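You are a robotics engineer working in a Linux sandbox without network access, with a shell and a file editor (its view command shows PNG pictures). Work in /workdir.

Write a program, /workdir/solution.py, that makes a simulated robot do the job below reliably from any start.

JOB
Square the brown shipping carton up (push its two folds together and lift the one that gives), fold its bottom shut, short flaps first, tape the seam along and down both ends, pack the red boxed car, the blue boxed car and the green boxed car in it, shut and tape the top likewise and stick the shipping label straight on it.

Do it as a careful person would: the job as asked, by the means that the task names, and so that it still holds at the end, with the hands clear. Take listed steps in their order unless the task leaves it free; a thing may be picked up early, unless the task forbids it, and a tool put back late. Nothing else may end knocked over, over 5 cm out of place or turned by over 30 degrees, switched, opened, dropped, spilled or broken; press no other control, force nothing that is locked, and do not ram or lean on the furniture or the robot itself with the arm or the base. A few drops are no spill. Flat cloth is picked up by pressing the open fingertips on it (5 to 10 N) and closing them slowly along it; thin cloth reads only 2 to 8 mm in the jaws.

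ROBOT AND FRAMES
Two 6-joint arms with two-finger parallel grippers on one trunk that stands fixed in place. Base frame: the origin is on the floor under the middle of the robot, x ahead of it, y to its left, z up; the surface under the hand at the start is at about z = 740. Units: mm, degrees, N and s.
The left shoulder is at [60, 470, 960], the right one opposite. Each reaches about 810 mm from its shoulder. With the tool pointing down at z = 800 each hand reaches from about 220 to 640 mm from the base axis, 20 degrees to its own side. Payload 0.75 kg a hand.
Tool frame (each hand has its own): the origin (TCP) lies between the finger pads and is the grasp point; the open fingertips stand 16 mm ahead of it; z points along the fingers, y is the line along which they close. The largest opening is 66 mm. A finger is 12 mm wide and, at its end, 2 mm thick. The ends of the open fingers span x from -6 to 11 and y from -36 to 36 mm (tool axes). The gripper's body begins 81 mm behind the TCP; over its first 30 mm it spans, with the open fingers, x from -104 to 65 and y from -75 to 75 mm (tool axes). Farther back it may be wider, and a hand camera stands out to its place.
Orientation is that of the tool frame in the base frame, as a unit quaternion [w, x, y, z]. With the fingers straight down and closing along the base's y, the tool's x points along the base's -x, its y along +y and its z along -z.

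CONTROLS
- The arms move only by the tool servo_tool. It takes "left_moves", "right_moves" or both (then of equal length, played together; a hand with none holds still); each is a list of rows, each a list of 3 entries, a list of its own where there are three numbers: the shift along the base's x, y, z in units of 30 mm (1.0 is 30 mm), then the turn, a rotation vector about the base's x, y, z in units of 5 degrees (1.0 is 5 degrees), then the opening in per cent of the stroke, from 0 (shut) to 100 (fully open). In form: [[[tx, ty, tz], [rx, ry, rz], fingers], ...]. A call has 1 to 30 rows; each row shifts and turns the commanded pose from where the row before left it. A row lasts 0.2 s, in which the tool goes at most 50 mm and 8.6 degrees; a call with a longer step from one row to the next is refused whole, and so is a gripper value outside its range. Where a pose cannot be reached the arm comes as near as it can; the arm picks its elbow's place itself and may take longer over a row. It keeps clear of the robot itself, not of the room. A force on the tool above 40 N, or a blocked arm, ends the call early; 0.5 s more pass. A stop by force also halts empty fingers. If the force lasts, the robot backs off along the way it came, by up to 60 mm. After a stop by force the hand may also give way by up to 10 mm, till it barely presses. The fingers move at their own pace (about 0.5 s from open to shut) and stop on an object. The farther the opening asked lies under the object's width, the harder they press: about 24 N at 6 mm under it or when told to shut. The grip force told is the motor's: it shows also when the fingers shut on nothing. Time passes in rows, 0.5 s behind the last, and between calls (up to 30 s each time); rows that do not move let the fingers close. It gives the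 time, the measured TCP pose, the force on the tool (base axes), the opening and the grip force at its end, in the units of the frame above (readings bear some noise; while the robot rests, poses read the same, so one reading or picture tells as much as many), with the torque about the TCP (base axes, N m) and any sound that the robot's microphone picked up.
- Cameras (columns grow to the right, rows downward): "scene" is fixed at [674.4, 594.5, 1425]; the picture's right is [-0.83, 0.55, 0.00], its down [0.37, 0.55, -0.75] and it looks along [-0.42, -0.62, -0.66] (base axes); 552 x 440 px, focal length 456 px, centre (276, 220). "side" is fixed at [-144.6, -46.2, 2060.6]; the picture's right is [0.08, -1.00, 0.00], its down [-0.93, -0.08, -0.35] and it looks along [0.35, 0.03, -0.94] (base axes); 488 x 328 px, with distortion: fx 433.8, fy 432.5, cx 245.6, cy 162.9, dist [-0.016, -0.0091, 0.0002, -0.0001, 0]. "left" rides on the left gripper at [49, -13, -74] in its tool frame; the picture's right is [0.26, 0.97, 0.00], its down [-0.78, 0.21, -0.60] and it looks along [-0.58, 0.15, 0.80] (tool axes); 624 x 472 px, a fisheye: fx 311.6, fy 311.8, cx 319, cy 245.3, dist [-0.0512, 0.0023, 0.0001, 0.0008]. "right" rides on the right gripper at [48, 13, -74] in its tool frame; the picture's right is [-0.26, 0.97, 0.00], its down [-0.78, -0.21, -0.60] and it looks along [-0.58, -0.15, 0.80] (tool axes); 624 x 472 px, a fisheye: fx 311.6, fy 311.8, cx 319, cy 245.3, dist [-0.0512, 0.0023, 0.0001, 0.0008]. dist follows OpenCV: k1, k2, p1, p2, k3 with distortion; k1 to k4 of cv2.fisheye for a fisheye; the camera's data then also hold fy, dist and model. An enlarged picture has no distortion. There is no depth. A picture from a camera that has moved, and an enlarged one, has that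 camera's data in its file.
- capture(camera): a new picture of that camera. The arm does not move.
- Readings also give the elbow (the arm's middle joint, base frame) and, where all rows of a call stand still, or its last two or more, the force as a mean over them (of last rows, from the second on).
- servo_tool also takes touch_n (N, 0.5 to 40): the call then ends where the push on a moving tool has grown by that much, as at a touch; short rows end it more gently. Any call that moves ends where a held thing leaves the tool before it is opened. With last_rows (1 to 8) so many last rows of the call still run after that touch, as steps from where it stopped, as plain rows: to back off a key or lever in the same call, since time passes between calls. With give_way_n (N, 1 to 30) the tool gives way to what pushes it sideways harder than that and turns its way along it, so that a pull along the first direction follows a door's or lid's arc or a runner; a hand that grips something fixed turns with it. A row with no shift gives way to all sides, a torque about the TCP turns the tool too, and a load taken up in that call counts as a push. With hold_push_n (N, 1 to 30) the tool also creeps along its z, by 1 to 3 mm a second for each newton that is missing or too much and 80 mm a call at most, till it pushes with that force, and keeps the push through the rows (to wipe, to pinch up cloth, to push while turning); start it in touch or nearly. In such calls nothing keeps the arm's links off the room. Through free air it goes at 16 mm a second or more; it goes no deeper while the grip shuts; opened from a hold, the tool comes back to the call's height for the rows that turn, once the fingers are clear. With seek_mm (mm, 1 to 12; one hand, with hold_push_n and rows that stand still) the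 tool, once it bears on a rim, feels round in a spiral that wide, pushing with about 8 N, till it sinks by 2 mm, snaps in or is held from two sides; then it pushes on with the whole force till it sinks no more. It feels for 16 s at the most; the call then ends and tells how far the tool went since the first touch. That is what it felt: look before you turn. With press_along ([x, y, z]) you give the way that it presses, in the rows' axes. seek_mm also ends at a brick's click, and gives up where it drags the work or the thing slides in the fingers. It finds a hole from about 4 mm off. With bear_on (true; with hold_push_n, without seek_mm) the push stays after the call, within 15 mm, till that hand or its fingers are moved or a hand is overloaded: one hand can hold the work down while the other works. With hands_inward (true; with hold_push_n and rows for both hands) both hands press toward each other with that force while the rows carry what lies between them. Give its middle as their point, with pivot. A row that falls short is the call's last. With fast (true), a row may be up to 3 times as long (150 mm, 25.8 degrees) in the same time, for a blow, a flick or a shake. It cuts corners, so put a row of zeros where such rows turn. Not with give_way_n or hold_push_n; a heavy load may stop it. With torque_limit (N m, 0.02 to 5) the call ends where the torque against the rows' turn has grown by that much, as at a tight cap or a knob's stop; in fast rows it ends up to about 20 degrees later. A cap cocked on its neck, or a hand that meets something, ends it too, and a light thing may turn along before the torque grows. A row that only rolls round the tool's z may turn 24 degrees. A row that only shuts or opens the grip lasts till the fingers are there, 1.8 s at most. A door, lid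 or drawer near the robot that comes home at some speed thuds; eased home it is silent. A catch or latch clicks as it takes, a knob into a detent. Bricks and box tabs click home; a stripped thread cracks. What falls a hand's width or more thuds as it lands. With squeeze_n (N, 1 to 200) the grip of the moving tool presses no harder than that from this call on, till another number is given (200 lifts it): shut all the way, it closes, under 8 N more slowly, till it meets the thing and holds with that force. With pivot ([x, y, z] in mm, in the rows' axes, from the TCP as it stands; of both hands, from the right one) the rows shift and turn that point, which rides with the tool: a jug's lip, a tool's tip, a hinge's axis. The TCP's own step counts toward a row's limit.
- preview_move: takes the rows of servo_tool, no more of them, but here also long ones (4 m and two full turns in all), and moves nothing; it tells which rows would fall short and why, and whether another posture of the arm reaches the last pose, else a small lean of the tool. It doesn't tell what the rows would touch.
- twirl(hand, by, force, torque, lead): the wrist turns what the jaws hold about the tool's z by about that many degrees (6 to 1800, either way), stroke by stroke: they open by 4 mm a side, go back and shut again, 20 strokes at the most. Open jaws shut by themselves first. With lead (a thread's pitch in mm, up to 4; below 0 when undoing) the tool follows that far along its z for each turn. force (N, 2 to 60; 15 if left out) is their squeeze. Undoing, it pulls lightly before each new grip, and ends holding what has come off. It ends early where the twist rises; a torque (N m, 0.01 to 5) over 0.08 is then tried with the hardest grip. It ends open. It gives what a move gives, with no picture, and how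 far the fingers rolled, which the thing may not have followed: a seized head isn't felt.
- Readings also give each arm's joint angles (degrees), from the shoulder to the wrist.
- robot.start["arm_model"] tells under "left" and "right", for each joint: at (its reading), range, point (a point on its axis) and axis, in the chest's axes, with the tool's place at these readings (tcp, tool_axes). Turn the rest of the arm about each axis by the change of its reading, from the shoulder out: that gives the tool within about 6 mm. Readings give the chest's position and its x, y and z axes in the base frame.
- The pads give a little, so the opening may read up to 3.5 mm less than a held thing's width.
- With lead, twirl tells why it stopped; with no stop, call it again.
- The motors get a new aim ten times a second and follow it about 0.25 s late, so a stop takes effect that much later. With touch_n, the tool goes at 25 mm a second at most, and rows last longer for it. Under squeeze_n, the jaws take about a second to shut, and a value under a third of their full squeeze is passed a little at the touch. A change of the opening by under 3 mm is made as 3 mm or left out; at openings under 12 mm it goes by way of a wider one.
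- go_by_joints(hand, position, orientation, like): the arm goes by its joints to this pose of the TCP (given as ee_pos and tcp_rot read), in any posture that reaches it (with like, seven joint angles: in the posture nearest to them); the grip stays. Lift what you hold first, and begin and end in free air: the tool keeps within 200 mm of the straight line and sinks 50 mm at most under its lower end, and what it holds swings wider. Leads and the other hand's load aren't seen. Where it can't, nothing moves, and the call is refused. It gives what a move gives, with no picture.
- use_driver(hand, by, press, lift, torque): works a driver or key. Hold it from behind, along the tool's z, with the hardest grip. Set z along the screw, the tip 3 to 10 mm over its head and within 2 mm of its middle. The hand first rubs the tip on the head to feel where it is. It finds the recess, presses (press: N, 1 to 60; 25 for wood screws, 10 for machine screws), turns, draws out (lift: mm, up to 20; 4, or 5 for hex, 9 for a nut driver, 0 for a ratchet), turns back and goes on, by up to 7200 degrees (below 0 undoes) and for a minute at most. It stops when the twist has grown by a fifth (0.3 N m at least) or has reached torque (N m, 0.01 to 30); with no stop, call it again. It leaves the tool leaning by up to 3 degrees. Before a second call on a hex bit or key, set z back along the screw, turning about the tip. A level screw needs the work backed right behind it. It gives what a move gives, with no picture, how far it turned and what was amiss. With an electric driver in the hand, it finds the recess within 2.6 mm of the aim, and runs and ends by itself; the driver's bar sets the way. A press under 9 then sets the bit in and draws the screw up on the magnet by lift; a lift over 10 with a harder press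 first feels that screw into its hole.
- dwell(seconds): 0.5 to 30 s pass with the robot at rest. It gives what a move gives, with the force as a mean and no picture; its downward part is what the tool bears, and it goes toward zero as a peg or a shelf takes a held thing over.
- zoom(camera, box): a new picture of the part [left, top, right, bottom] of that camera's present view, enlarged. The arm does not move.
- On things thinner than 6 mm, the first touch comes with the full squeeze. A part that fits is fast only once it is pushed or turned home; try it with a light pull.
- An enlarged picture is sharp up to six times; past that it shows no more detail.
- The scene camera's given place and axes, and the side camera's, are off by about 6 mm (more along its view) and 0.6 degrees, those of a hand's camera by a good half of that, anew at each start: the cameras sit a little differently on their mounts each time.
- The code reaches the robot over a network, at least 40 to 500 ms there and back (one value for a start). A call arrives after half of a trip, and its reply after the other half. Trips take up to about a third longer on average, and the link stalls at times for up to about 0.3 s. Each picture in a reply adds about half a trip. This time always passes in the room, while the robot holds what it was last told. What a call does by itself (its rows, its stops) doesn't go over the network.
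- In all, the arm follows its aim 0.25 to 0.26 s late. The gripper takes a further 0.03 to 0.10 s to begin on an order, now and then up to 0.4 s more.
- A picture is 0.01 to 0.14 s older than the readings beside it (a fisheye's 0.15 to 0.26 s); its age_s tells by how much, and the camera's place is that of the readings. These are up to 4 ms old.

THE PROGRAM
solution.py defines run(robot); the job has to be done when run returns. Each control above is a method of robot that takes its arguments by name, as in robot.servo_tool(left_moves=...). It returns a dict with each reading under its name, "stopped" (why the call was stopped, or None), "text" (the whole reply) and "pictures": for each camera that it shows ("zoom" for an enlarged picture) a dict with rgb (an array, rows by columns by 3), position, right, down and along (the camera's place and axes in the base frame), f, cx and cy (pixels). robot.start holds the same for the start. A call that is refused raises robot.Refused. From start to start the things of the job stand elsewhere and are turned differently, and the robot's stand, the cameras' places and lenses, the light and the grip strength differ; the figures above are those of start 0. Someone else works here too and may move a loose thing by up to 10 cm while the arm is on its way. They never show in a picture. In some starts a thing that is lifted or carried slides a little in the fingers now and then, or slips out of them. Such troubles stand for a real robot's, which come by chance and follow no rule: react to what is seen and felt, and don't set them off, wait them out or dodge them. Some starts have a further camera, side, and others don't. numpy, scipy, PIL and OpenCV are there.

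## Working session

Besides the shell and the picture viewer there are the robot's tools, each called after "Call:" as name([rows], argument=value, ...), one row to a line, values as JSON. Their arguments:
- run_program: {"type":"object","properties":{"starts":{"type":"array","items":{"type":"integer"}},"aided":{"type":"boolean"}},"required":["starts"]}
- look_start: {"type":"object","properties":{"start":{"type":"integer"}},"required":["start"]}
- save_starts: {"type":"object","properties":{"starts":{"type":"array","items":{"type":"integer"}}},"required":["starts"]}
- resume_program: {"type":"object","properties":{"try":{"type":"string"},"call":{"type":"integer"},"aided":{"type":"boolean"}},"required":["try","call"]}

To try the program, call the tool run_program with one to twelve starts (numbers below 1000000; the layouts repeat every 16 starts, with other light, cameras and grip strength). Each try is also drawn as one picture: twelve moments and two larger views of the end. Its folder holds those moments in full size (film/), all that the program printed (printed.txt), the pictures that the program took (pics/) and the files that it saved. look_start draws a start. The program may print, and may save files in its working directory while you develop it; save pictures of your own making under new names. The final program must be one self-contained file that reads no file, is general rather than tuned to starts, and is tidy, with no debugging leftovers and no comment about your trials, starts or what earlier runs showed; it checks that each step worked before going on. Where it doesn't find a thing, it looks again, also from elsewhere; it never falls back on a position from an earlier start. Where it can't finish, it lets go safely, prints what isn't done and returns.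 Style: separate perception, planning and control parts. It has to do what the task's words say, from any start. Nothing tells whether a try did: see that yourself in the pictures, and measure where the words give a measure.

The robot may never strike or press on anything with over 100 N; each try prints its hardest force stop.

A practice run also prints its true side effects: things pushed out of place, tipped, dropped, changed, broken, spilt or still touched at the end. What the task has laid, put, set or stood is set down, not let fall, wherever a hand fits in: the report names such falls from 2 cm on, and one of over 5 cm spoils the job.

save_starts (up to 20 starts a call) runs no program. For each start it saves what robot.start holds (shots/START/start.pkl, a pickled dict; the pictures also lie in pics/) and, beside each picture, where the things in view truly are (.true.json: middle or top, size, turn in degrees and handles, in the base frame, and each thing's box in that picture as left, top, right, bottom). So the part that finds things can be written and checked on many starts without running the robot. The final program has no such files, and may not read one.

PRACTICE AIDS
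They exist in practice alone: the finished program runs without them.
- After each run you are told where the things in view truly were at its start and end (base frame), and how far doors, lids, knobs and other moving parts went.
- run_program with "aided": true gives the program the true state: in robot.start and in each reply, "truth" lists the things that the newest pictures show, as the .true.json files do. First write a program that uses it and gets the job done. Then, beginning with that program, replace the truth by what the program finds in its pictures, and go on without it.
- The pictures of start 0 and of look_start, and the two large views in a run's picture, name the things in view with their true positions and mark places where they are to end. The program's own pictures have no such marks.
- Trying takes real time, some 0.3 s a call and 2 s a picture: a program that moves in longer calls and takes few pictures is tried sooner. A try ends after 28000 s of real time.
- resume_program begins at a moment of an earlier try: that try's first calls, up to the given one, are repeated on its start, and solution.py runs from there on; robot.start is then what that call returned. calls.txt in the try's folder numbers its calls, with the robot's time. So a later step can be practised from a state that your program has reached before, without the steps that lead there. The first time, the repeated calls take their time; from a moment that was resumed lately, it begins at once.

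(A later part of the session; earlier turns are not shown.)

```bash
cd /workdir && cat src/p_job.py
```

```text
# ---------------------------------------------------------------- the job

BOTH_HANDS = {"left": 50, "right": 50}
# Two fingertips on one side and one on the other all bear, however the hands are aligned.
THREE_POINTS = {"left": 42, "right": 12}
DRAGGING_HANDS = {"left": 14, "right": 14}
STRADDLING_HANDS = {"left": STRADDLE, "right": STRADDLE}
HOOKING = 56
LONG_FLAP_HANDS = {"right": 0, "left": 50}
FOLDING_STATIONS = stations((380, 405, 355, 430), (10, -25, 40, -60), (-108, -96, -120), RIM_ON_FLAPS)
RAISING_STATIONS = stations((380, 355, 405, 330), (10, -25, 45, -60), (-92, -80, -104), RIM_ON_FLAPS)
PACKING_STATIONS = (stations((405, 430, 380), (10, 40, -20), (-115, -125), RIM_ON_BOTTOM)
                    + stations((370, 340, 400), (10, 40, -20), (10, 0), RIM_ON_BOTTOM))
TAPING_STATIONS = stations((360, 345, 375, 330, 390), (-35, -55, -15, 5), (-24, -30, -18), RIM_ON_FLAPS)


class Job:
    def __init__(self, robot):
        self.rig = Rig(robot)
        self.watch = Watch(self.rig)
        self.grips = {}
        self.carried = {}
        self.held = None
        self.gun_home = self.gun_stand = None
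        self.gun_is_home = True
        self.drags, self.springback = 0, SPRINGBACK

    def stages(self):
        return [("finding the things", self.watch.survey),
                ("making room", self.make_room),
                ("squaring the carton up", self.square_up),
                ("folding the bottom's short flaps", self.fold_short_flaps),
                ("folding the bottom's long flaps", self.fold_long_flaps),
                ("taping the bottom", self.tape_bottom),
                ("turning the carton over", self.turn_over),
                *[(f"packing the {name}", partial(self.pack, name)) for name in CARS],
                ("folding the top's short flaps", self.fold_short_flaps),
                ("folding the top's long flaps", self.fold_long_flaps),
                ("taping the top", self.tape_top),
                ("sticking the label on", self.stick_label),
                ("putting the gun back", self.return_gun)]

    # ------------------------------------------------------------ what the stages share

    def attempt(self, act, tries=3):
        """Act, and after trouble get clear and act again."""
        for left in reversed(range(tries)):
            try:
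                return act()
            except Trouble:
                if not left:
                    raise
                self.get_clear()

    def achieve(self, act, done, failure):
        """Work on the carton and look at it, till it is as wanted."""
        for _ in range(3):
            try:
                act()
            except Trouble as trouble:
                failure = str(trouble)
                self.get_clear()
            self.watch.see_carton()
            if done(self.watch.carton):
                return
        raise Trouble(failure)

    def get_clear(self):
        """Open the empty hands, note what has been lost, and draw back."""
        for side, arm in self.rig.arms.items():
            if len(arm.burden) and arm.opening < arm.grip + 2:
                arm.hold()
            if not len(arm.burden) and arm.grip < max(10, arm.opening - 2):
                self.rig.grip(side, arm.opening + 25)
        self.rig.back_off(*SIDES)

    def carton_room(self, carton, *rims):
        return self.rig.clearance([carton_box(carton._replace(rim=rim)) for rim in rims], ("carton",))

    def best_drag(self, start, goal, spots):
        return choose([((spot, lean), abs(lean - 20) / 5) for spot in spots for lean in (20, 10, 32, 45)],
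                      lambda way: self.rig.ease(dragging_steps(start, goal, *way), DRAGGING_HANDS, ("carton", "table")))

    def dragging(self, start, goal, spots):
        way, _ = self.best_drag(start, goal, spots)
        if way is None:
            raise Trouble("it is out of reach")
        return dragging_steps(start, goal, *way)

    def at_carton(self, plan, grips, nose=TIP_MIDDLE):
        """Bring the hands to the start of the steps that plan gives, and see that the carton is still there."""
        rig, watch = self.rig, self.watch
        for side in grips:
            if not len(rig.arms[side].burden):
                rig.arms[side].nose = nose
        for _ in range(3):
            steps = plan(watch.carton)
            rig.begin(steps, grips, ("carton", "table"))
            views = [rig.look(side) for side in grips if not len(rig.arms[side].burden)]
            if watch.carton_stayed(views or watch.look_from("right", watch.carton.rim.p, 360, 45, toward=-90)):
                return steps
            if not watch.carton_moved():
                break
        steps = plan(watch.carton)
        rig.begin(steps, grips, ("carton", "table"))
        return steps

    def best_grip(self, name, place, grips, opening):
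        side = THINGS[name].side
        return choose(grips, lambda grip: self.rig.ease(taking_steps(side, place, grip), {side: opening}, (name, "table")))

    def reach_for(self, name, grips, opening):
        """Put the fingers round a thing, by the best of the grips."""
        rig, watch, side = self.rig, self.watch, THINGS[name].side
        rig.arms[side].hold()
        before = None
        for _ in range(4):
            place = watch.places[name]
            grip, _ = self.best_grip(name, place, grips, opening)
            if grip is None:
                raise Trouble(f"the {name} is out of reach")
            rig.begin(taking_steps(side, place, grip), {side: opening}, (name, "table"))
            if watch.stayed(name) or before and within(place, before, 5, 3):
                steps = taking_steps(side, watch.places[name], grip)
                rig.perform(steps[:1])
                rig.settle(side, within=1)
                rig.perform(steps[1:2], lag=12)
                rig.settle(side)
                self.grips[name] = grip
                return
            before = place
            watch.find(name)
        raise Trouble(f"the {name} does not stay put")

    def lift(self, name):
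        self.watch.forget(name)
        self.carried[THINGS[name].side] = name
        self.rig.perform(taking_steps(THINGS[name].side, self.watch.places[name], self.grips[name])[2:])

    def set_down(self, name, place, opening):
        rig, side = self.rig, THINGS[name].side
        arm, steps = rig.arms[side], setting_steps(side, place, self.grips[name])
        rig.begin(steps, {side: arm.grip}, ("table",), pace=0.7)
        arm.nose = TIP_MIDDLE
        rig.perform([steps[1]._replace(pushes={side: -3 * EZ})])
        arm.hold()
        rig.move(grips={side: opening}, pushes={side: np.zeros(3)}, rest=2)
        self.watch.note(name, place)
        rig.perform(steps[:1])

    def let_go(self):
        """Put back what the hands hold, and take them clear."""
        self.get_clear()
        for side, name in self.carried.items():
            if len(self.rig.arms[side].burden):
                self.set_down(name, self.watch.places[name], GUN_OPENING if name == "gun" else STROKE)
        self.rig.park(*SIDES)

    # ------------------------------------------------------------ squaring

    def make_room(self):
        """Lay the gun aside if it is where the carton will be worked on."""
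        rig, watch = self.rig, self.watch
        for name in CARS:
            watch.find(name)
        watch.find("feeder")
        work = Carton(TAPING_STATIONS[0][0], RIM_ON_FLAPS, np.zeros(4))

        def rate(stand):
            yield 2 * rig.clearance(gun_boxes(stand).values(), ("gun", "carton")) - 10
            yield 2 * rig.clearance(gun_boxes(stand).values(), ("gun", "robot", "feeder")) - 10
            yield min(np.linalg.norm(stand.at(x, 0, 0)[:2] - work.rim.p[:2]) for x in (-157, 0, 150)) - 170
            room = Room("right", rig.right.errors, hand_balls("right", GUN_OPENING),
                        {**rig.room("right", ("gun", "table")).boxes, "work": carton_box(work)})
            yield room.best_posture(track(taking_steps("right", stand, GUN_GRIPS[0][0]), "right"), rig.right.posture)[1]

        self.gun_home = watch.find("gun")
        stands = [(stand, cost + 10) for stand, cost in stations(
            range(260, 500, 35), range(-440, -290, 35), range(-170, 11, 20), 0, self.gun_home)
            if stand.at(GUN_BALLS[:, :3])[:, 1].min() > -480]
        stand, _ = choose(stands + [(self.gun_home, 0)], rate)
        if stand not in (None, self.gun_home):
            self.gun_stand = stand
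            self.attempt(self.take_gun)
            self.lay_gun_down(stand)

    def square_up(self):
        """Open the flat carton, stand it up and bend it square; each look tells what is still to do."""
        watch = self.watch
        for _ in range(14):
            tube = watch.carton
            try:
                if tube.rim.z[2] > 0.9:
                    self.bend_square()
                elif tube.skew < 55 and self.best_raising(tube)[1] > 0:
                    self.stand_up()
                elif tube.skew < 81 or not self.drag_flat_carton():
                    self.push_folds()
            except Trouble:
                self.get_clear()
            watch.see_carton()
            if watch.carton.rim.z[2] > 0.9 and abs(watch.carton.skew) < 5:
                watch.square = True
                return
            if tube.rim.z[2] > 0.9 and abs(watch.carton.skew) < 20:
                self.springback += watch.carton.skew * np.sign(tube.skew)
        raise Trouble("it does not stand square")

    def rate_standing(self, tube, rim):
        standing = tube._replace(rim=rim)
        yield min(self.carton_room(each, each.rim) for each in (standing, squared(standing)))
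        yield from self.rig.ease(sum(bending_steps(standing, SPRINGBACK), []), STRADDLING_HANDS)
        yield 6 + min(self.rig.ease(short_flap_steps(squared(standing).rim)[0], BOTH_HANDS))

    def best_standing(self, tube):
        """Where the lying carton is best stood up."""
        middle = lowest_wall(tube) @ FLAT_TO_MIDDLE
        return choose([(rim, cost + abs(rim.p[1] - middle.p[1]) / 40) for rim, cost in RAISING_STATIONS],
                      partial(self.rate_standing, tube))[0]

    def best_raising(self, tube, place=None):
        """The place, the hand, and its dip and slant for standing the lying carton up."""
        def rate(way):
            yield room
            yield from self.rig.ease(sum(raising_steps(tube, *way), []), {way[1]: HOOKING})

        place = place or self.best_standing(tube) or RAISING_STATIONS[0][0]
        room = 12 + self.carton_room(tube, tipped(tube, 32).rim)
        return choose([((place, *way), cost) for way, cost in RAISINGS], rate)

    def rate_opening(self, flat, angle, place, standing):
        steps = feeling_steps(flat) + sum(opening_steps(flat, angle, place), [])
        yield from self.rig.ease(steps, THREE_POINTS, ("carton", "table"))
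        yield self.best_raising(lying_tube(place, 90 - SPRINGBACK), standing)[1]

    def drag_flat_carton(self):
        """Drag the flat carton to where it is best opened and stood up; false if it lies well already."""
        rig, watch = self.rig, self.watch
        here = lowest_wall(watch.carton) @ FLAT_TO_MIDDLE
        standing = self.best_standing(lying_tube(lowest_wall(watch.carton), 90 - SPRINGBACK))

        def flat_at(middle):
            return lying_tube(middle @ FLAT_TO_MIDDLE.inv(), FLAT_ANGLE)

        def rate(middle):
            flat = middle @ FLAT_TO_MIDDLE.inv()
            if middle is not here:
                yield 8 + self.carton_room(watch.carton, *[flat_at(frame).rim for frame in between(here, middle, 5)[1:]])
            yield from self.rate_opening(flat, FLAT_ANGLE, flat, standing)
            if middle is not here:
                yield self.best_drag(here, middle, FLAT_SPOTS)[1]

        places = stations(range(385, 480, 22), range(-110, 101, 30), range(-106, -73, 8), here.p[2] - TABLE, here)
        goal, _ = choose([(place, 6 + 6 * self.drags + cost / 2) for place, cost in places] + [(here, 0)], rate, 14)
        if goal in (None, here):
            return False
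        self.drags += 1
        steps = self.at_carton(lambda tube: self.dragging(lowest_wall(tube) @ FLAT_TO_MIDDLE, goal, FLAT_SPOTS),
                               DRAGGING_HANDS, BACK_EDGE)
        watch.expect(flat_at(goal))
        rig.perform(steps, lag=40)
        return True

    def push_folds(self):
        """Push the lying carton's folds together and lift the one that gives; it springs back to half open."""
        rig, watch = self.rig, self.watch
        steps = self.at_carton(lambda tube: feeling_steps(lowest_wall(tube)), THREE_POINTS, CAMERA_EDGE)
        flat, angle = lowest_wall(watch.carton), 90 - watch.carton.skew
        standing = self.best_standing(lying_tube(flat, 90 - SPRINGBACK))
        places = stations((410, 440), (0, 50, 100), (-92, -82), 0, flat)
        place, _ = choose([(place, 10 + cost) for place, cost in places] + [(flat, 0)],
                          lambda place: self.rate_opening(flat, angle, place, standing), 8)
        if place is None:
            raise Trouble("it is out of reach")
        rig.perform(steps[:2])
        rig.settle(*SIDES, within=1)
        rig.perform(steps[2:])
        lifts = {side: -arm.lag()[2] for side, arm in rig.arms.items()}
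        if max(lifts.values()) > 6.5:
            raise Trouble("a hand came down on it")
        giving, opening = (lifted(steps, lifts) for steps in opening_steps(flat, angle, place))
        rig.perform(giving[:1])
        rig.settle(*SIDES, within=0.6)
        rig.perform(giving[1:], lag=22)
        if (rig.left.lag() - rig.right.lag()) @ unit(rig.right.tip - rig.left.tip) > 9:
            rig.perform(giving[::-1])
            raise Trouble("its folds do not give")
        watch.expect(lying_tube(place, 90 - SPRINGBACK))
        rig.perform(opening[:4])
        rig.dwell(20)
        rig.perform(opening[4:])

    def stand_up(self):
        rig, watch = self.rig, self.watch
        way, _ = self.best_raising(watch.carton)
        place, side, *_ = way
        self.at_carton(lambda tube: sum(raising_steps(tube, *way), []), {side: HOOKING})
        hooking, carrying = raising_steps(watch.carton, *way)
        rig.perform(hooking, lag=12)
        rig.arms[side].grip = 0
        rig.perform(carrying[:1])
        if not 0.5 < rig.grip(side, 0) < 8:
            raise Trouble("the flap is not between the fingers")
        watch.expect(watch.carton._replace(rim=place))
        rig.perform(carrying[1:-1])
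        rig.grip(side, 40)
        rig.perform(carrying[-1:])

    def bend_square(self):
        rig, watch = self.rig, self.watch
        past = np.clip(self.springback, 25, 56)
        self.station_carton(RAISING_STATIONS, lambda rim: self.rate_standing(watch.carton, rim))
        self.at_carton(lambda tube: sum(bending_steps(tube, past), []), STRADDLING_HANDS, CAMERA_EDGE)
        straddling, bending = bending_steps(watch.carton, past)
        rig.perform(straddling, lag=14)
< truncated lines 318-392 >
... []), LONG_FLAP_HANDS)[:7])
            rim = watch.carton.rim
            for _ in range(9):
                rig.dwell(6)
                if (rig.right.lag() - rig.left.lag()) @ rim.y < -3:
                    break
            _, shut, away = long_flap_steps(rim)
            rig.perform(shut, lag=20)
            rig.dwell(8)
            rig.perform(away)
            watch.expect(with_flaps(watch.carton, True, 53))

        self.station_carton(TAPING_STATIONS, rate)
        self.achieve(fold, lambda carton: min(carton.flaps[1::2]) > 35, "a long flap stays up")

    # ------------------------------------------------------------ taping

    def tape_bottom(self):
        self.tape()
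        self.lay_gun_down(self.gun_stand or self.gun_home)

    def tape_top(self):
        self.tape()
        home, room = self.best_home(self.watch.carton)
        self.lay_gun_down(home if room > 6 else self.gun_stand or self.gun_home)

    def return_gun(self):
        if not self.gun_is_home:
            self.attempt(self.take_gun)
            self.lay_gun_down(self.best_home(self.watch.carton)[0] or self.gun_home)
        self.rig.park(*SIDES)

    def lay_gun_down(self, place):
        self.set_down("gun", place, GUN_OPENING)
        self.gun_is_home = place is not self.gun_stand

    def best_home(self, carton):
        """The place, within a hand's breadth of where the gun lay at first, at which it is easiest to set down."""
        rig, home = self.rig, self.gun_home
        room = Room("right", rig.right.errors, hand_balls("right", GUN_OPENING),
                    {**rig.room("right", ("table",)).boxes, "carton": carton_box(carton)})
        places = [(home.shifted(shift * heading(way)).turned(EZ, swing), shift / 4 + abs(swing) / 3)
                  for shift, way in [(0, 0)] + list(product((15, 30), range(0, 360, 60))) for swing in (0, -9, 9, -18, 18)]
        return choose(places, lambda place: [
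            room.best_posture(track(setting_steps("right", place, self.grips["gun"]), "right"), rig.right.posture)[1],
            2 * room.block_gaps(placed(place, GUN_BALLS)).min()])

    def tape(self):
        def lay():
            if not len(self.rig.right.burden):
                self.attempt(self.take_gun)
            self.run_tape()

        self.achieve(lay, lambda carton: min(carton.flaps[1::2]) > 80 and self.watch.taped(), "the tape does not hold")

    def hold_gun(self, held):
        self.held = held
        self.rig.right.hold(placed(held, GUN_BALLS), (0.25, held.at(10, 10, 25)), held.at(ROLLER))

    def take_gun(self):
        self.reach_for("gun", GUN_GRIPS, GUN_OPENING)
        if self.gun_is_home:
            self.gun_home, self.gun_is_home = self.watch.places["gun"], False
        if not 17 < self.rig.grip("right", 0) < 36:
            raise Trouble("the gun's handle is not between the fingers")
        self.hold_gun(HANGING_GUN)
        self.lift("gun")
        if not 17 < self.rig.right.opening < 27:
            self.set_down("gun", self.watch.places["gun"], GUN_OPENING)
            raise Trouble("the gun sits askew between the fingers")

    def run_tape(self):
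        """Lay one strip: up the far end, along the seam and down the near end, the left hand holding the flaps."""
        rig, watch = self.rig, self.watch
        self.at_carton(lambda carton: one_hand("left", [over_both_flaps(carton.rim, h) for h in (65, 3)]), {"left": 54})
        rim = watch.carton.rim
        rig.perform(one_hand("left", [over_both_flaps(rim, 3)], -19 * EZ, 30))
        watch.expect(with_flaps(watch.carton, True, 90))

        def roll(strokes, left=None):
            rig.perform(gun_steps(rim, self.held, strokes, left), lag=38)

        rig.begin(gun_steps(rim, self.held, WHOLE_STROKE), {"right": 0}, pace=0.7)
        held = watch.in_hand("right", GUN, self.held, PINCH, (3, 0, 4, 0, 6, 2), [rig.look(side) for side in SIDES])
        self.hold_gun(held or self.held)
        roll(BEFORE_WALL[:1])
        rig.settle("right")
        rig.sounds = ""
        roll(BEFORE_WALL[1:])
        roll(UP_WALL[:-1], 2 * rim.x - 22 * EZ)
        roll(UP_WALL[-1:], -19 * EZ)
        if "rip" not in rig.sounds:
            raise Trouble("the tape does not catch")
        swung = np.degrees((rim.local(rig.right.tip)[0] - ON_WALL) / np.linalg.norm((ROLLER - PINCH)[:2]))
        self.hold_gun(self.held @ Pose(PINCH, rot_z(-swung)) @ Pose(-PINCH))
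        roll(ONTO_TOP)

        rig.perform(one_hand("left", [rig.left.aim.advanced(-60)], np.zeros(3), 120))
        rig.begin(one_hand("left", [behind_the_gun(rim, 60).shifted(50 * rim.y), behind_the_gun(rim, 3)]), {"left": 0})
        roll(ALONG_TOP)
        rig.perform(one_hand("left", [behind_the_gun(rim, 30)], speed=100))
        rig.settle("left")
        rig.perform(one_hand("left", [behind_the_gun(rim, 3)], -16 * EZ, 30))
        roll(TO_THE_EDGE, -19 * EZ)
        roll(DOWN_WALL, -2 * rim.x - 22 * EZ)
        roll(TEAR_OFF, -19 * EZ)
        rig.perform(one_hand("left", [rig.left.aim.advanced(-60)], np.zeros(3), 120))
        rig.begin(one_hand("right", [(watch.places["gun"] @ GUN_GRIP).shifted(0, 0, 190)]), {"right": 0}, pace=0.7)

    # ------------------------------------------------------------ turning over

    def turn_over(self):
        rig, watch = self.rig, self.watch
        rim = watch.carton.rim
        body = set_on_table(Pose(rim.p, rim.R @ rot_y(180)))
        watch.know(open_carton(body))

        def rate(way):
            (lying, *first), (upright, *second) = turning_over(body, *way)
            yield 8 + self.carton_room(watch.carton, lying @ BODY_TO_RIM, upright @ BODY_TO_RIM)
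            yield from rig.ease(quarter_turn(body, lying, *first), THREE_POINTS)
            yield from rig.ease(quarter_turn(lying, upright, *second), THREE_POINTS)

        def roll(goal, *press):
            steps = self.at_carton(lambda carton: quarter_turn(carton.rim @ BODY_TO_RIM.inv(), goal, *press), THREE_POINTS)
            watch.expect(open_carton(goal))
            rig.perform(steps)

        def spread():
            rig.perform(self.at_carton(lambda carton: spreading_steps(carton.rim), BOTH_HANDS, BACK_EDGE))
            watch.expect(with_flaps(watch.carton, True, -20))

        way, _ = choose([((station, sense), cost) for sense in (1, -1)
                         for station, cost in stations((385, 365, 405), (-15, -45, 15), (-8, -20, 6), 0)], rate)
        if way is None:
            raise Trouble("there is no room for it")
        for goal, *press in turning_over(body, *way):
            self.achieve(partial(roll, goal, *press), lambda carton: carton.rim.z @ goal.z > 0.9, "it does not roll")
        watch.carton = facing(watch.carton, heading(-60))
        self.achieve(spread, lambda carton: max(carton.flaps[1::2]) < -8, "its flaps do not spread")
        rig.park("right")

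    # ------------------------------------------------------------ packing

    def pack(self, name):
        for _ in range(5):
            try:
                self.pack_car(name)
            except Trouble:
                self.let_go()
            if self.watch.in_carton(name):
                return
        raise Trouble("it does not get into the carton")

    def take_car(self, name, grips):
        """Pick a car up; returns its frame in the tool's, and its size as it lies."""
        rig, arm = self.rig, self.rig.left
        self.reach_for(name, grips, STROKE)
        width = rig.grip("left", 34)
        if not 38 < width < 55:
            raise Trouble(f"the {name} is not between the fingers")
        size = CAR if width > 46 else CAR[[0, 2, 1]]
        held = self.grips[name].level.inv() @ Pose((0, 0, (size[2] - CAR[2]) / 2))
        arm.hold(Box(held, size).balls(), (0.06, held.p))
        self.lift(name)
        return held, size

    def shift_car(self, name):
        """Move a car to where the hand can take it as it must for packing."""
        rig, here = self.rig, self.watch.places[name]

        def rate(place):
            yield rig.clearance([Box(place, CAR)], ()) - 12
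            yield from rig.ease(setting_steps("left", place, self.grips[name]), {"left": STROKE}, ("table",))
            yield self.best_grip(name, place, PACKING_GRIPS, STROKE)[1]

        self.take_car(name, SHIFTING_GRIPS)
        places = stations(range(300, 580, 45), range(190, 430, 45), yaw_of(here.x) + np.arange(-90, 91, 30),
                          CAR[2] / 2, here)
        self.set_down(name, choose([(place, cost / 3) for place, cost in places], rate)[0] or here, STROKE)

    def pack_car(self, name):
        rig, watch, number = self.rig, self.watch, list(CARS).index(name)

        def rate(rim):
            for later in range(number, 3):
                yield from rig.ease(packing_steps(watch.carton._replace(rim=rim), CAR, later, PACKING_GRIPS[0][0].level.inv()),
                                    {"left": STROKE}, ("carton", "table"))

        self.station_carton(PACKING_STATIONS, rate)
        rig.park("right")
        if self.best_grip(name, watch.find(name), PACKING_GRIPS, STROKE)[1] < 3:
            self.shift_car(name)
        self.stow_car(name, number, *self.take_car(name, PACKING_GRIPS))

    def stow_car(self, name, number, held, size):
        rig, watch, arm = self.rig, self.watch, self.rig.left
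        inward = held @ Pose(R=rot_z(0 if held.x[0] > 0 else 180))

        def check_hold():
            seen = watch.in_hand("left", car_shape(CARS[name], size), inward, inward.local(vec(0, 0, 6)),
                                 (4, 0, 3, 0, 12, 0), [rig.look("left")])
            if seen is None or not within(seen, inward, 12, 8):
                raise Trouble(f"the {name} slips in the fingers")

        check_hold()
        steps = self.at_carton(lambda carton: packing_steps(carton, size, number, inward), {"left": arm.grip})
        rig.perform(steps[1:2])
        rig.settle("left")
        check_hold()
        rig.perform(steps[2:], lag=20)
        arm.hold()
        rig.grip("left", STROKE if number < 2 else arm.opening + 7)
        rig.perform(one_hand("left", [arm.aim.advanced(-25), steps[0].hands["left"]], speed=90))

    # ------------------------------------------------------------ the label

    def best_labelling(self, rim):
        """The hand's slant and the side of its camera with which the label is best taken and laid."""
        def rate(way):
            yield from self.rig.ease(laying_steps(label_seat(rim), label_hand(0, *way).inv()), {"right": 14})
            yield self.best_grip("feeder", self.watch.places["feeder"], label_grips(*way), 22)[1]

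        return choose([((slant, camera), abs(slant) / 8) for slant in range(-12, 43, 6) for camera in (1, -1)], rate)

    def place_shut_carton(self):
        """Drag the carton to where it can be labelled and is clear of the gun's place, unless it stands so."""
        rig, watch = self.rig, self.watch

        def rate(rim):
            here = watch.carton.rim
            if rim is not here:
                yield 8 + self.carton_room(watch.carton, *between(here, rim, 4)[1:])
            if not self.gun_is_home:
                yield self.best_home(watch.carton._replace(rim=rim))[1]
            yield self.best_labelling(rim)[1]
            if rim is not here:
                yield self.best_drag(here, rim, TOP_SPOTS)[1]

        def drag(goal):
            steps = self.at_carton(lambda carton: self.dragging(carton.rim.advanced(2), goal.advanced(2), TOP_SPOTS),
                                   DRAGGING_HANDS, BACK_EDGE)
            watch.expect(watch.carton._replace(rim=goal))
            rig.perform(steps, lag=40)

        for _ in range(3):
            places = stations((360, 330, 400), (60, 20, 100, 140), (-55, -40, -70), RIM_ON_BOTTOM)
            goal, _ = choose([(rim, cost + 12) for rim, cost in places] + [(watch.carton.rim, 0)], rate)
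            if goal in (None, watch.carton.rim):
                return
            self.achieve(partial(drag, goal), lambda carton: True, "it does not slide")

    def stick_label(self):
        rig, watch = self.rig, self.watch
        self.place_shut_carton()
        held = self.attempt(self.take_label)
        rim = watch.carton.rim
        seat = label_seat(rim)
        laying = laying_steps(seat, held)
        rig.perform(laying[:2])
        rig.settle("right", within=1)
        rig.perform(laying[2:])
        rig.right.hold()

        rig.begin(one_hand("left", [on_label(rim, DABS[0], 50), on_label(rim, DABS[-1], 0)]), {"left": 44})
        rig.perform(dabbing_steps(rim, DABS[0])[:-1])
        rig.grip("right", 14)
        rig.perform(leaving_steps(seat, laying[-1].hands["right"]))
        rig.park("right")
        rig.perform(dabbing_steps(rim, DABS[0])[-1:] + [step for along in DABS[1:] for step in dabbing_steps(rim, along)])
        rig.perform(one_hand("left", [on_label(rim, DABS[-1], 70)]))
        straight = watch.label_lies(seat)
        rig.park("left")
        if not straight:
            raise Trouble("it is not seen to lie straight")

    def take_label(self):
        """Bring the label from the feeder to above its seat; returns its frame in the tool's."""
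        rig, watch = self.rig, self.watch
        way, _ = self.best_labelling(watch.carton.rim)
        if way is None:
            raise Trouble("it is out of reach")
        held = label_hand(0, *way).inv()
        if not len(rig.right.burden):
            rig.park("left")
            watch.find("feeder")
            self.reach_for("feeder", label_grips(*way), 22)
            rig.grip("right", 0)
            rig.perform([taking_steps("right", watch.places["feeder"], self.grips["feeder"])[2]._replace(speed=40)])
            rig.right.hold(placed(held, LABEL_BALLS))
        for _ in range(3):
            seat = label_seat(watch.carton.rim)
            rig.begin(laying_steps(seat, held), {"right": 0}, pace=0.6)
            views = watch.look_from("left", seat.at(0, 0, 30), 270, 65)
            seen = watch.in_hand("right", LABEL, drooping(held), LABEL_PINCH, (3, 3, 0, 6, 0, 3), views)
            if watch.carton_stayed(views) or not watch.carton_moved():
                break
        if seen is None:
            rig.right.hold()
            raise Trouble("it is not between the fingers")
        slip = held.inv() @ seen
        twist = yaw_of(slip.x)
        return held @ Pose(slip.at(LABEL_PINCH), rot_z(twist * ramp(abs(twist), 3, 9))) @ Pose(-LABEL_PINCH)


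def run(robot):
    job = Job(robot)
    stages = job.stages()
    for number, (name, stage) in enumerate(stages):
        try:
            stage()
        except (Trouble, robot.Refused) as trouble:
            print(f"Gave up {name}: {trouble}. Not done: " + "; ".join(name for name, _ in stages[number:]))
            try:
                job.let_go()
            except (Trouble, robot.Refused) as further:
                print(f"The hands are not clear: {further}")
            return
    print("The carton is packed, taped and labelled.")
```

```bash
cd /workdir && sed -n 312,396p src/p_job.py
```

```text
        rig, watch = self.rig, self.watch
        past = np.clip(self.springback, 25, 56)
        self.station_carton(RAISING_STATIONS, lambda rim: self.rate_standing(watch.carton, rim))
        self.at_carton(lambda tube: sum(bending_steps(tube, past), []), STRADDLING_HANDS, CAMERA_EDGE)
        straddling, bending = bending_steps(watch.carton, past)
        rig.perform(straddling, lag=14)
        watch.expect(squared(watch.carton))
        rig.perform(bending)

    # ------------------------------------------------------------ folding

    def best_pinch(self, carton, goal):
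        return choose(FLAP_PINCHES, lambda pinch: self.rig.ease(sliding_steps(carton, goal, *pinch), {"right": 45}))

    def station_carton(self, places, rate_work):
        """Slide the carton to the place where the next work is easiest, unless it stands well already."""
        rig, watch = self.rig, self.watch
        watch.carton = facing(watch.carton, heading(-60))

        def rate(rim):
            carton = watch.carton
            if rim is not carton.rim:
                yield 8 + self.carton_room(carton, *between(carton.rim, rim, 5)[1:])
            yield from rate_work(rim)
            if rim is not carton.rim:
                yield self.best_pinch(carton, rim)[1]

        def best_place():
            lowered = [(Pose(vec(*rim.p[:2], watch.carton.rim.p[2]), rim.R), cost + 9) for rim, cost in places]
            return choose(lowered + [(watch.carton.rim, 0)], rate)[0]

        def slide(goal):
            steps = self.at_carton(
                lambda carton: sliding_steps(carton, goal, *self.best_pinch(carton, goal)[0]), {"right": 45})
            rig.perform(steps[1:2])
            if rig.grip("right", 0) < 0.5:
                raise Trouble("the flap is not between the fingers")
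            watch.expect(watch.carton._replace(rim=goal))
            rig.perform(steps[2:-1])
            rig.settle("right", within=2)
            rig.grip("right", 40)
            rig.perform(steps[-1:])

        for _ in range(3):
            place = best_place()
            if place is None:
                raise Trouble("there is no room for it")
            if place is watch.carton.rim:
                return
            rig.park("left")
            self.achieve(partial(slide, place), lambda carton: within(carton.rim, place, 40, 15), "it does not slide")

    def fold_short_flaps(self):
        rig, watch = self.rig, self.watch

        def fold():
            steps = self.at_carton(lambda carton: short_flap_steps(carton.rim, min(0, *carton.flaps[::2]))[0], BOTH_HANDS)
            rig.perform(steps[:-1])
            rig.perform(steps[-1:], lag=14)
            rig.dwell(10)
            rig.perform(short_flap_steps(watch.carton.rim)[1])
            watch.expect(with_flaps(watch.carton, False, 80))

        self.station_carton(FOLDING_STATIONS, lambda rim: rig.ease(short_flap_steps(rim)[0], BOTH_HANDS))
        self.achieve(fold, lambda carton: min(carton.flaps[::2]) > 75, "a short flap stays up")

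    def fold_long_flaps(self):
        rig, watch = self.rig, self.watch

        def rate(rim):
            with_gun = np.concatenate([hand_balls("right", 22), placed(HANGING_GUN, GUN_BALLS)])
            stroke = track(gun_steps(rim, HANGING_GUN, WHOLE_STROKE), "right")
            yield rig.best_posture("right", stroke, ("carton", "gun"), with_gun)[1]
            yield from rig.ease(sum(long_flap_steps(rim, -20)[:2], []), LONG_FLAP_HANDS)
            room = Room("right", rig.right.errors, hand_balls("right", GUN_OPENING),
                        {"carton": carton_box(watch.carton._replace(rim=rim, flaps=np.full(4, 50)))})
            yield room.best_posture(track(taking_steps("right", watch.places["gun"], GUN_GRIPS[0][0]), "right"), rig.right.posture)[1]

        def fold():
            rig.perform(self.at_carton(
                lambda carton: sum(long_flap_steps(carton.rim, min(0, *carton.flaps[1::2]))[:2], []), LONG_FLAP_HANDS)[:7])
            rim = watch.carton.rim
            for _ in range(9):
                rig.dwell(6)
                if (rig.right.lag() - rig.left.lag()) @ rim.y < -3:
```

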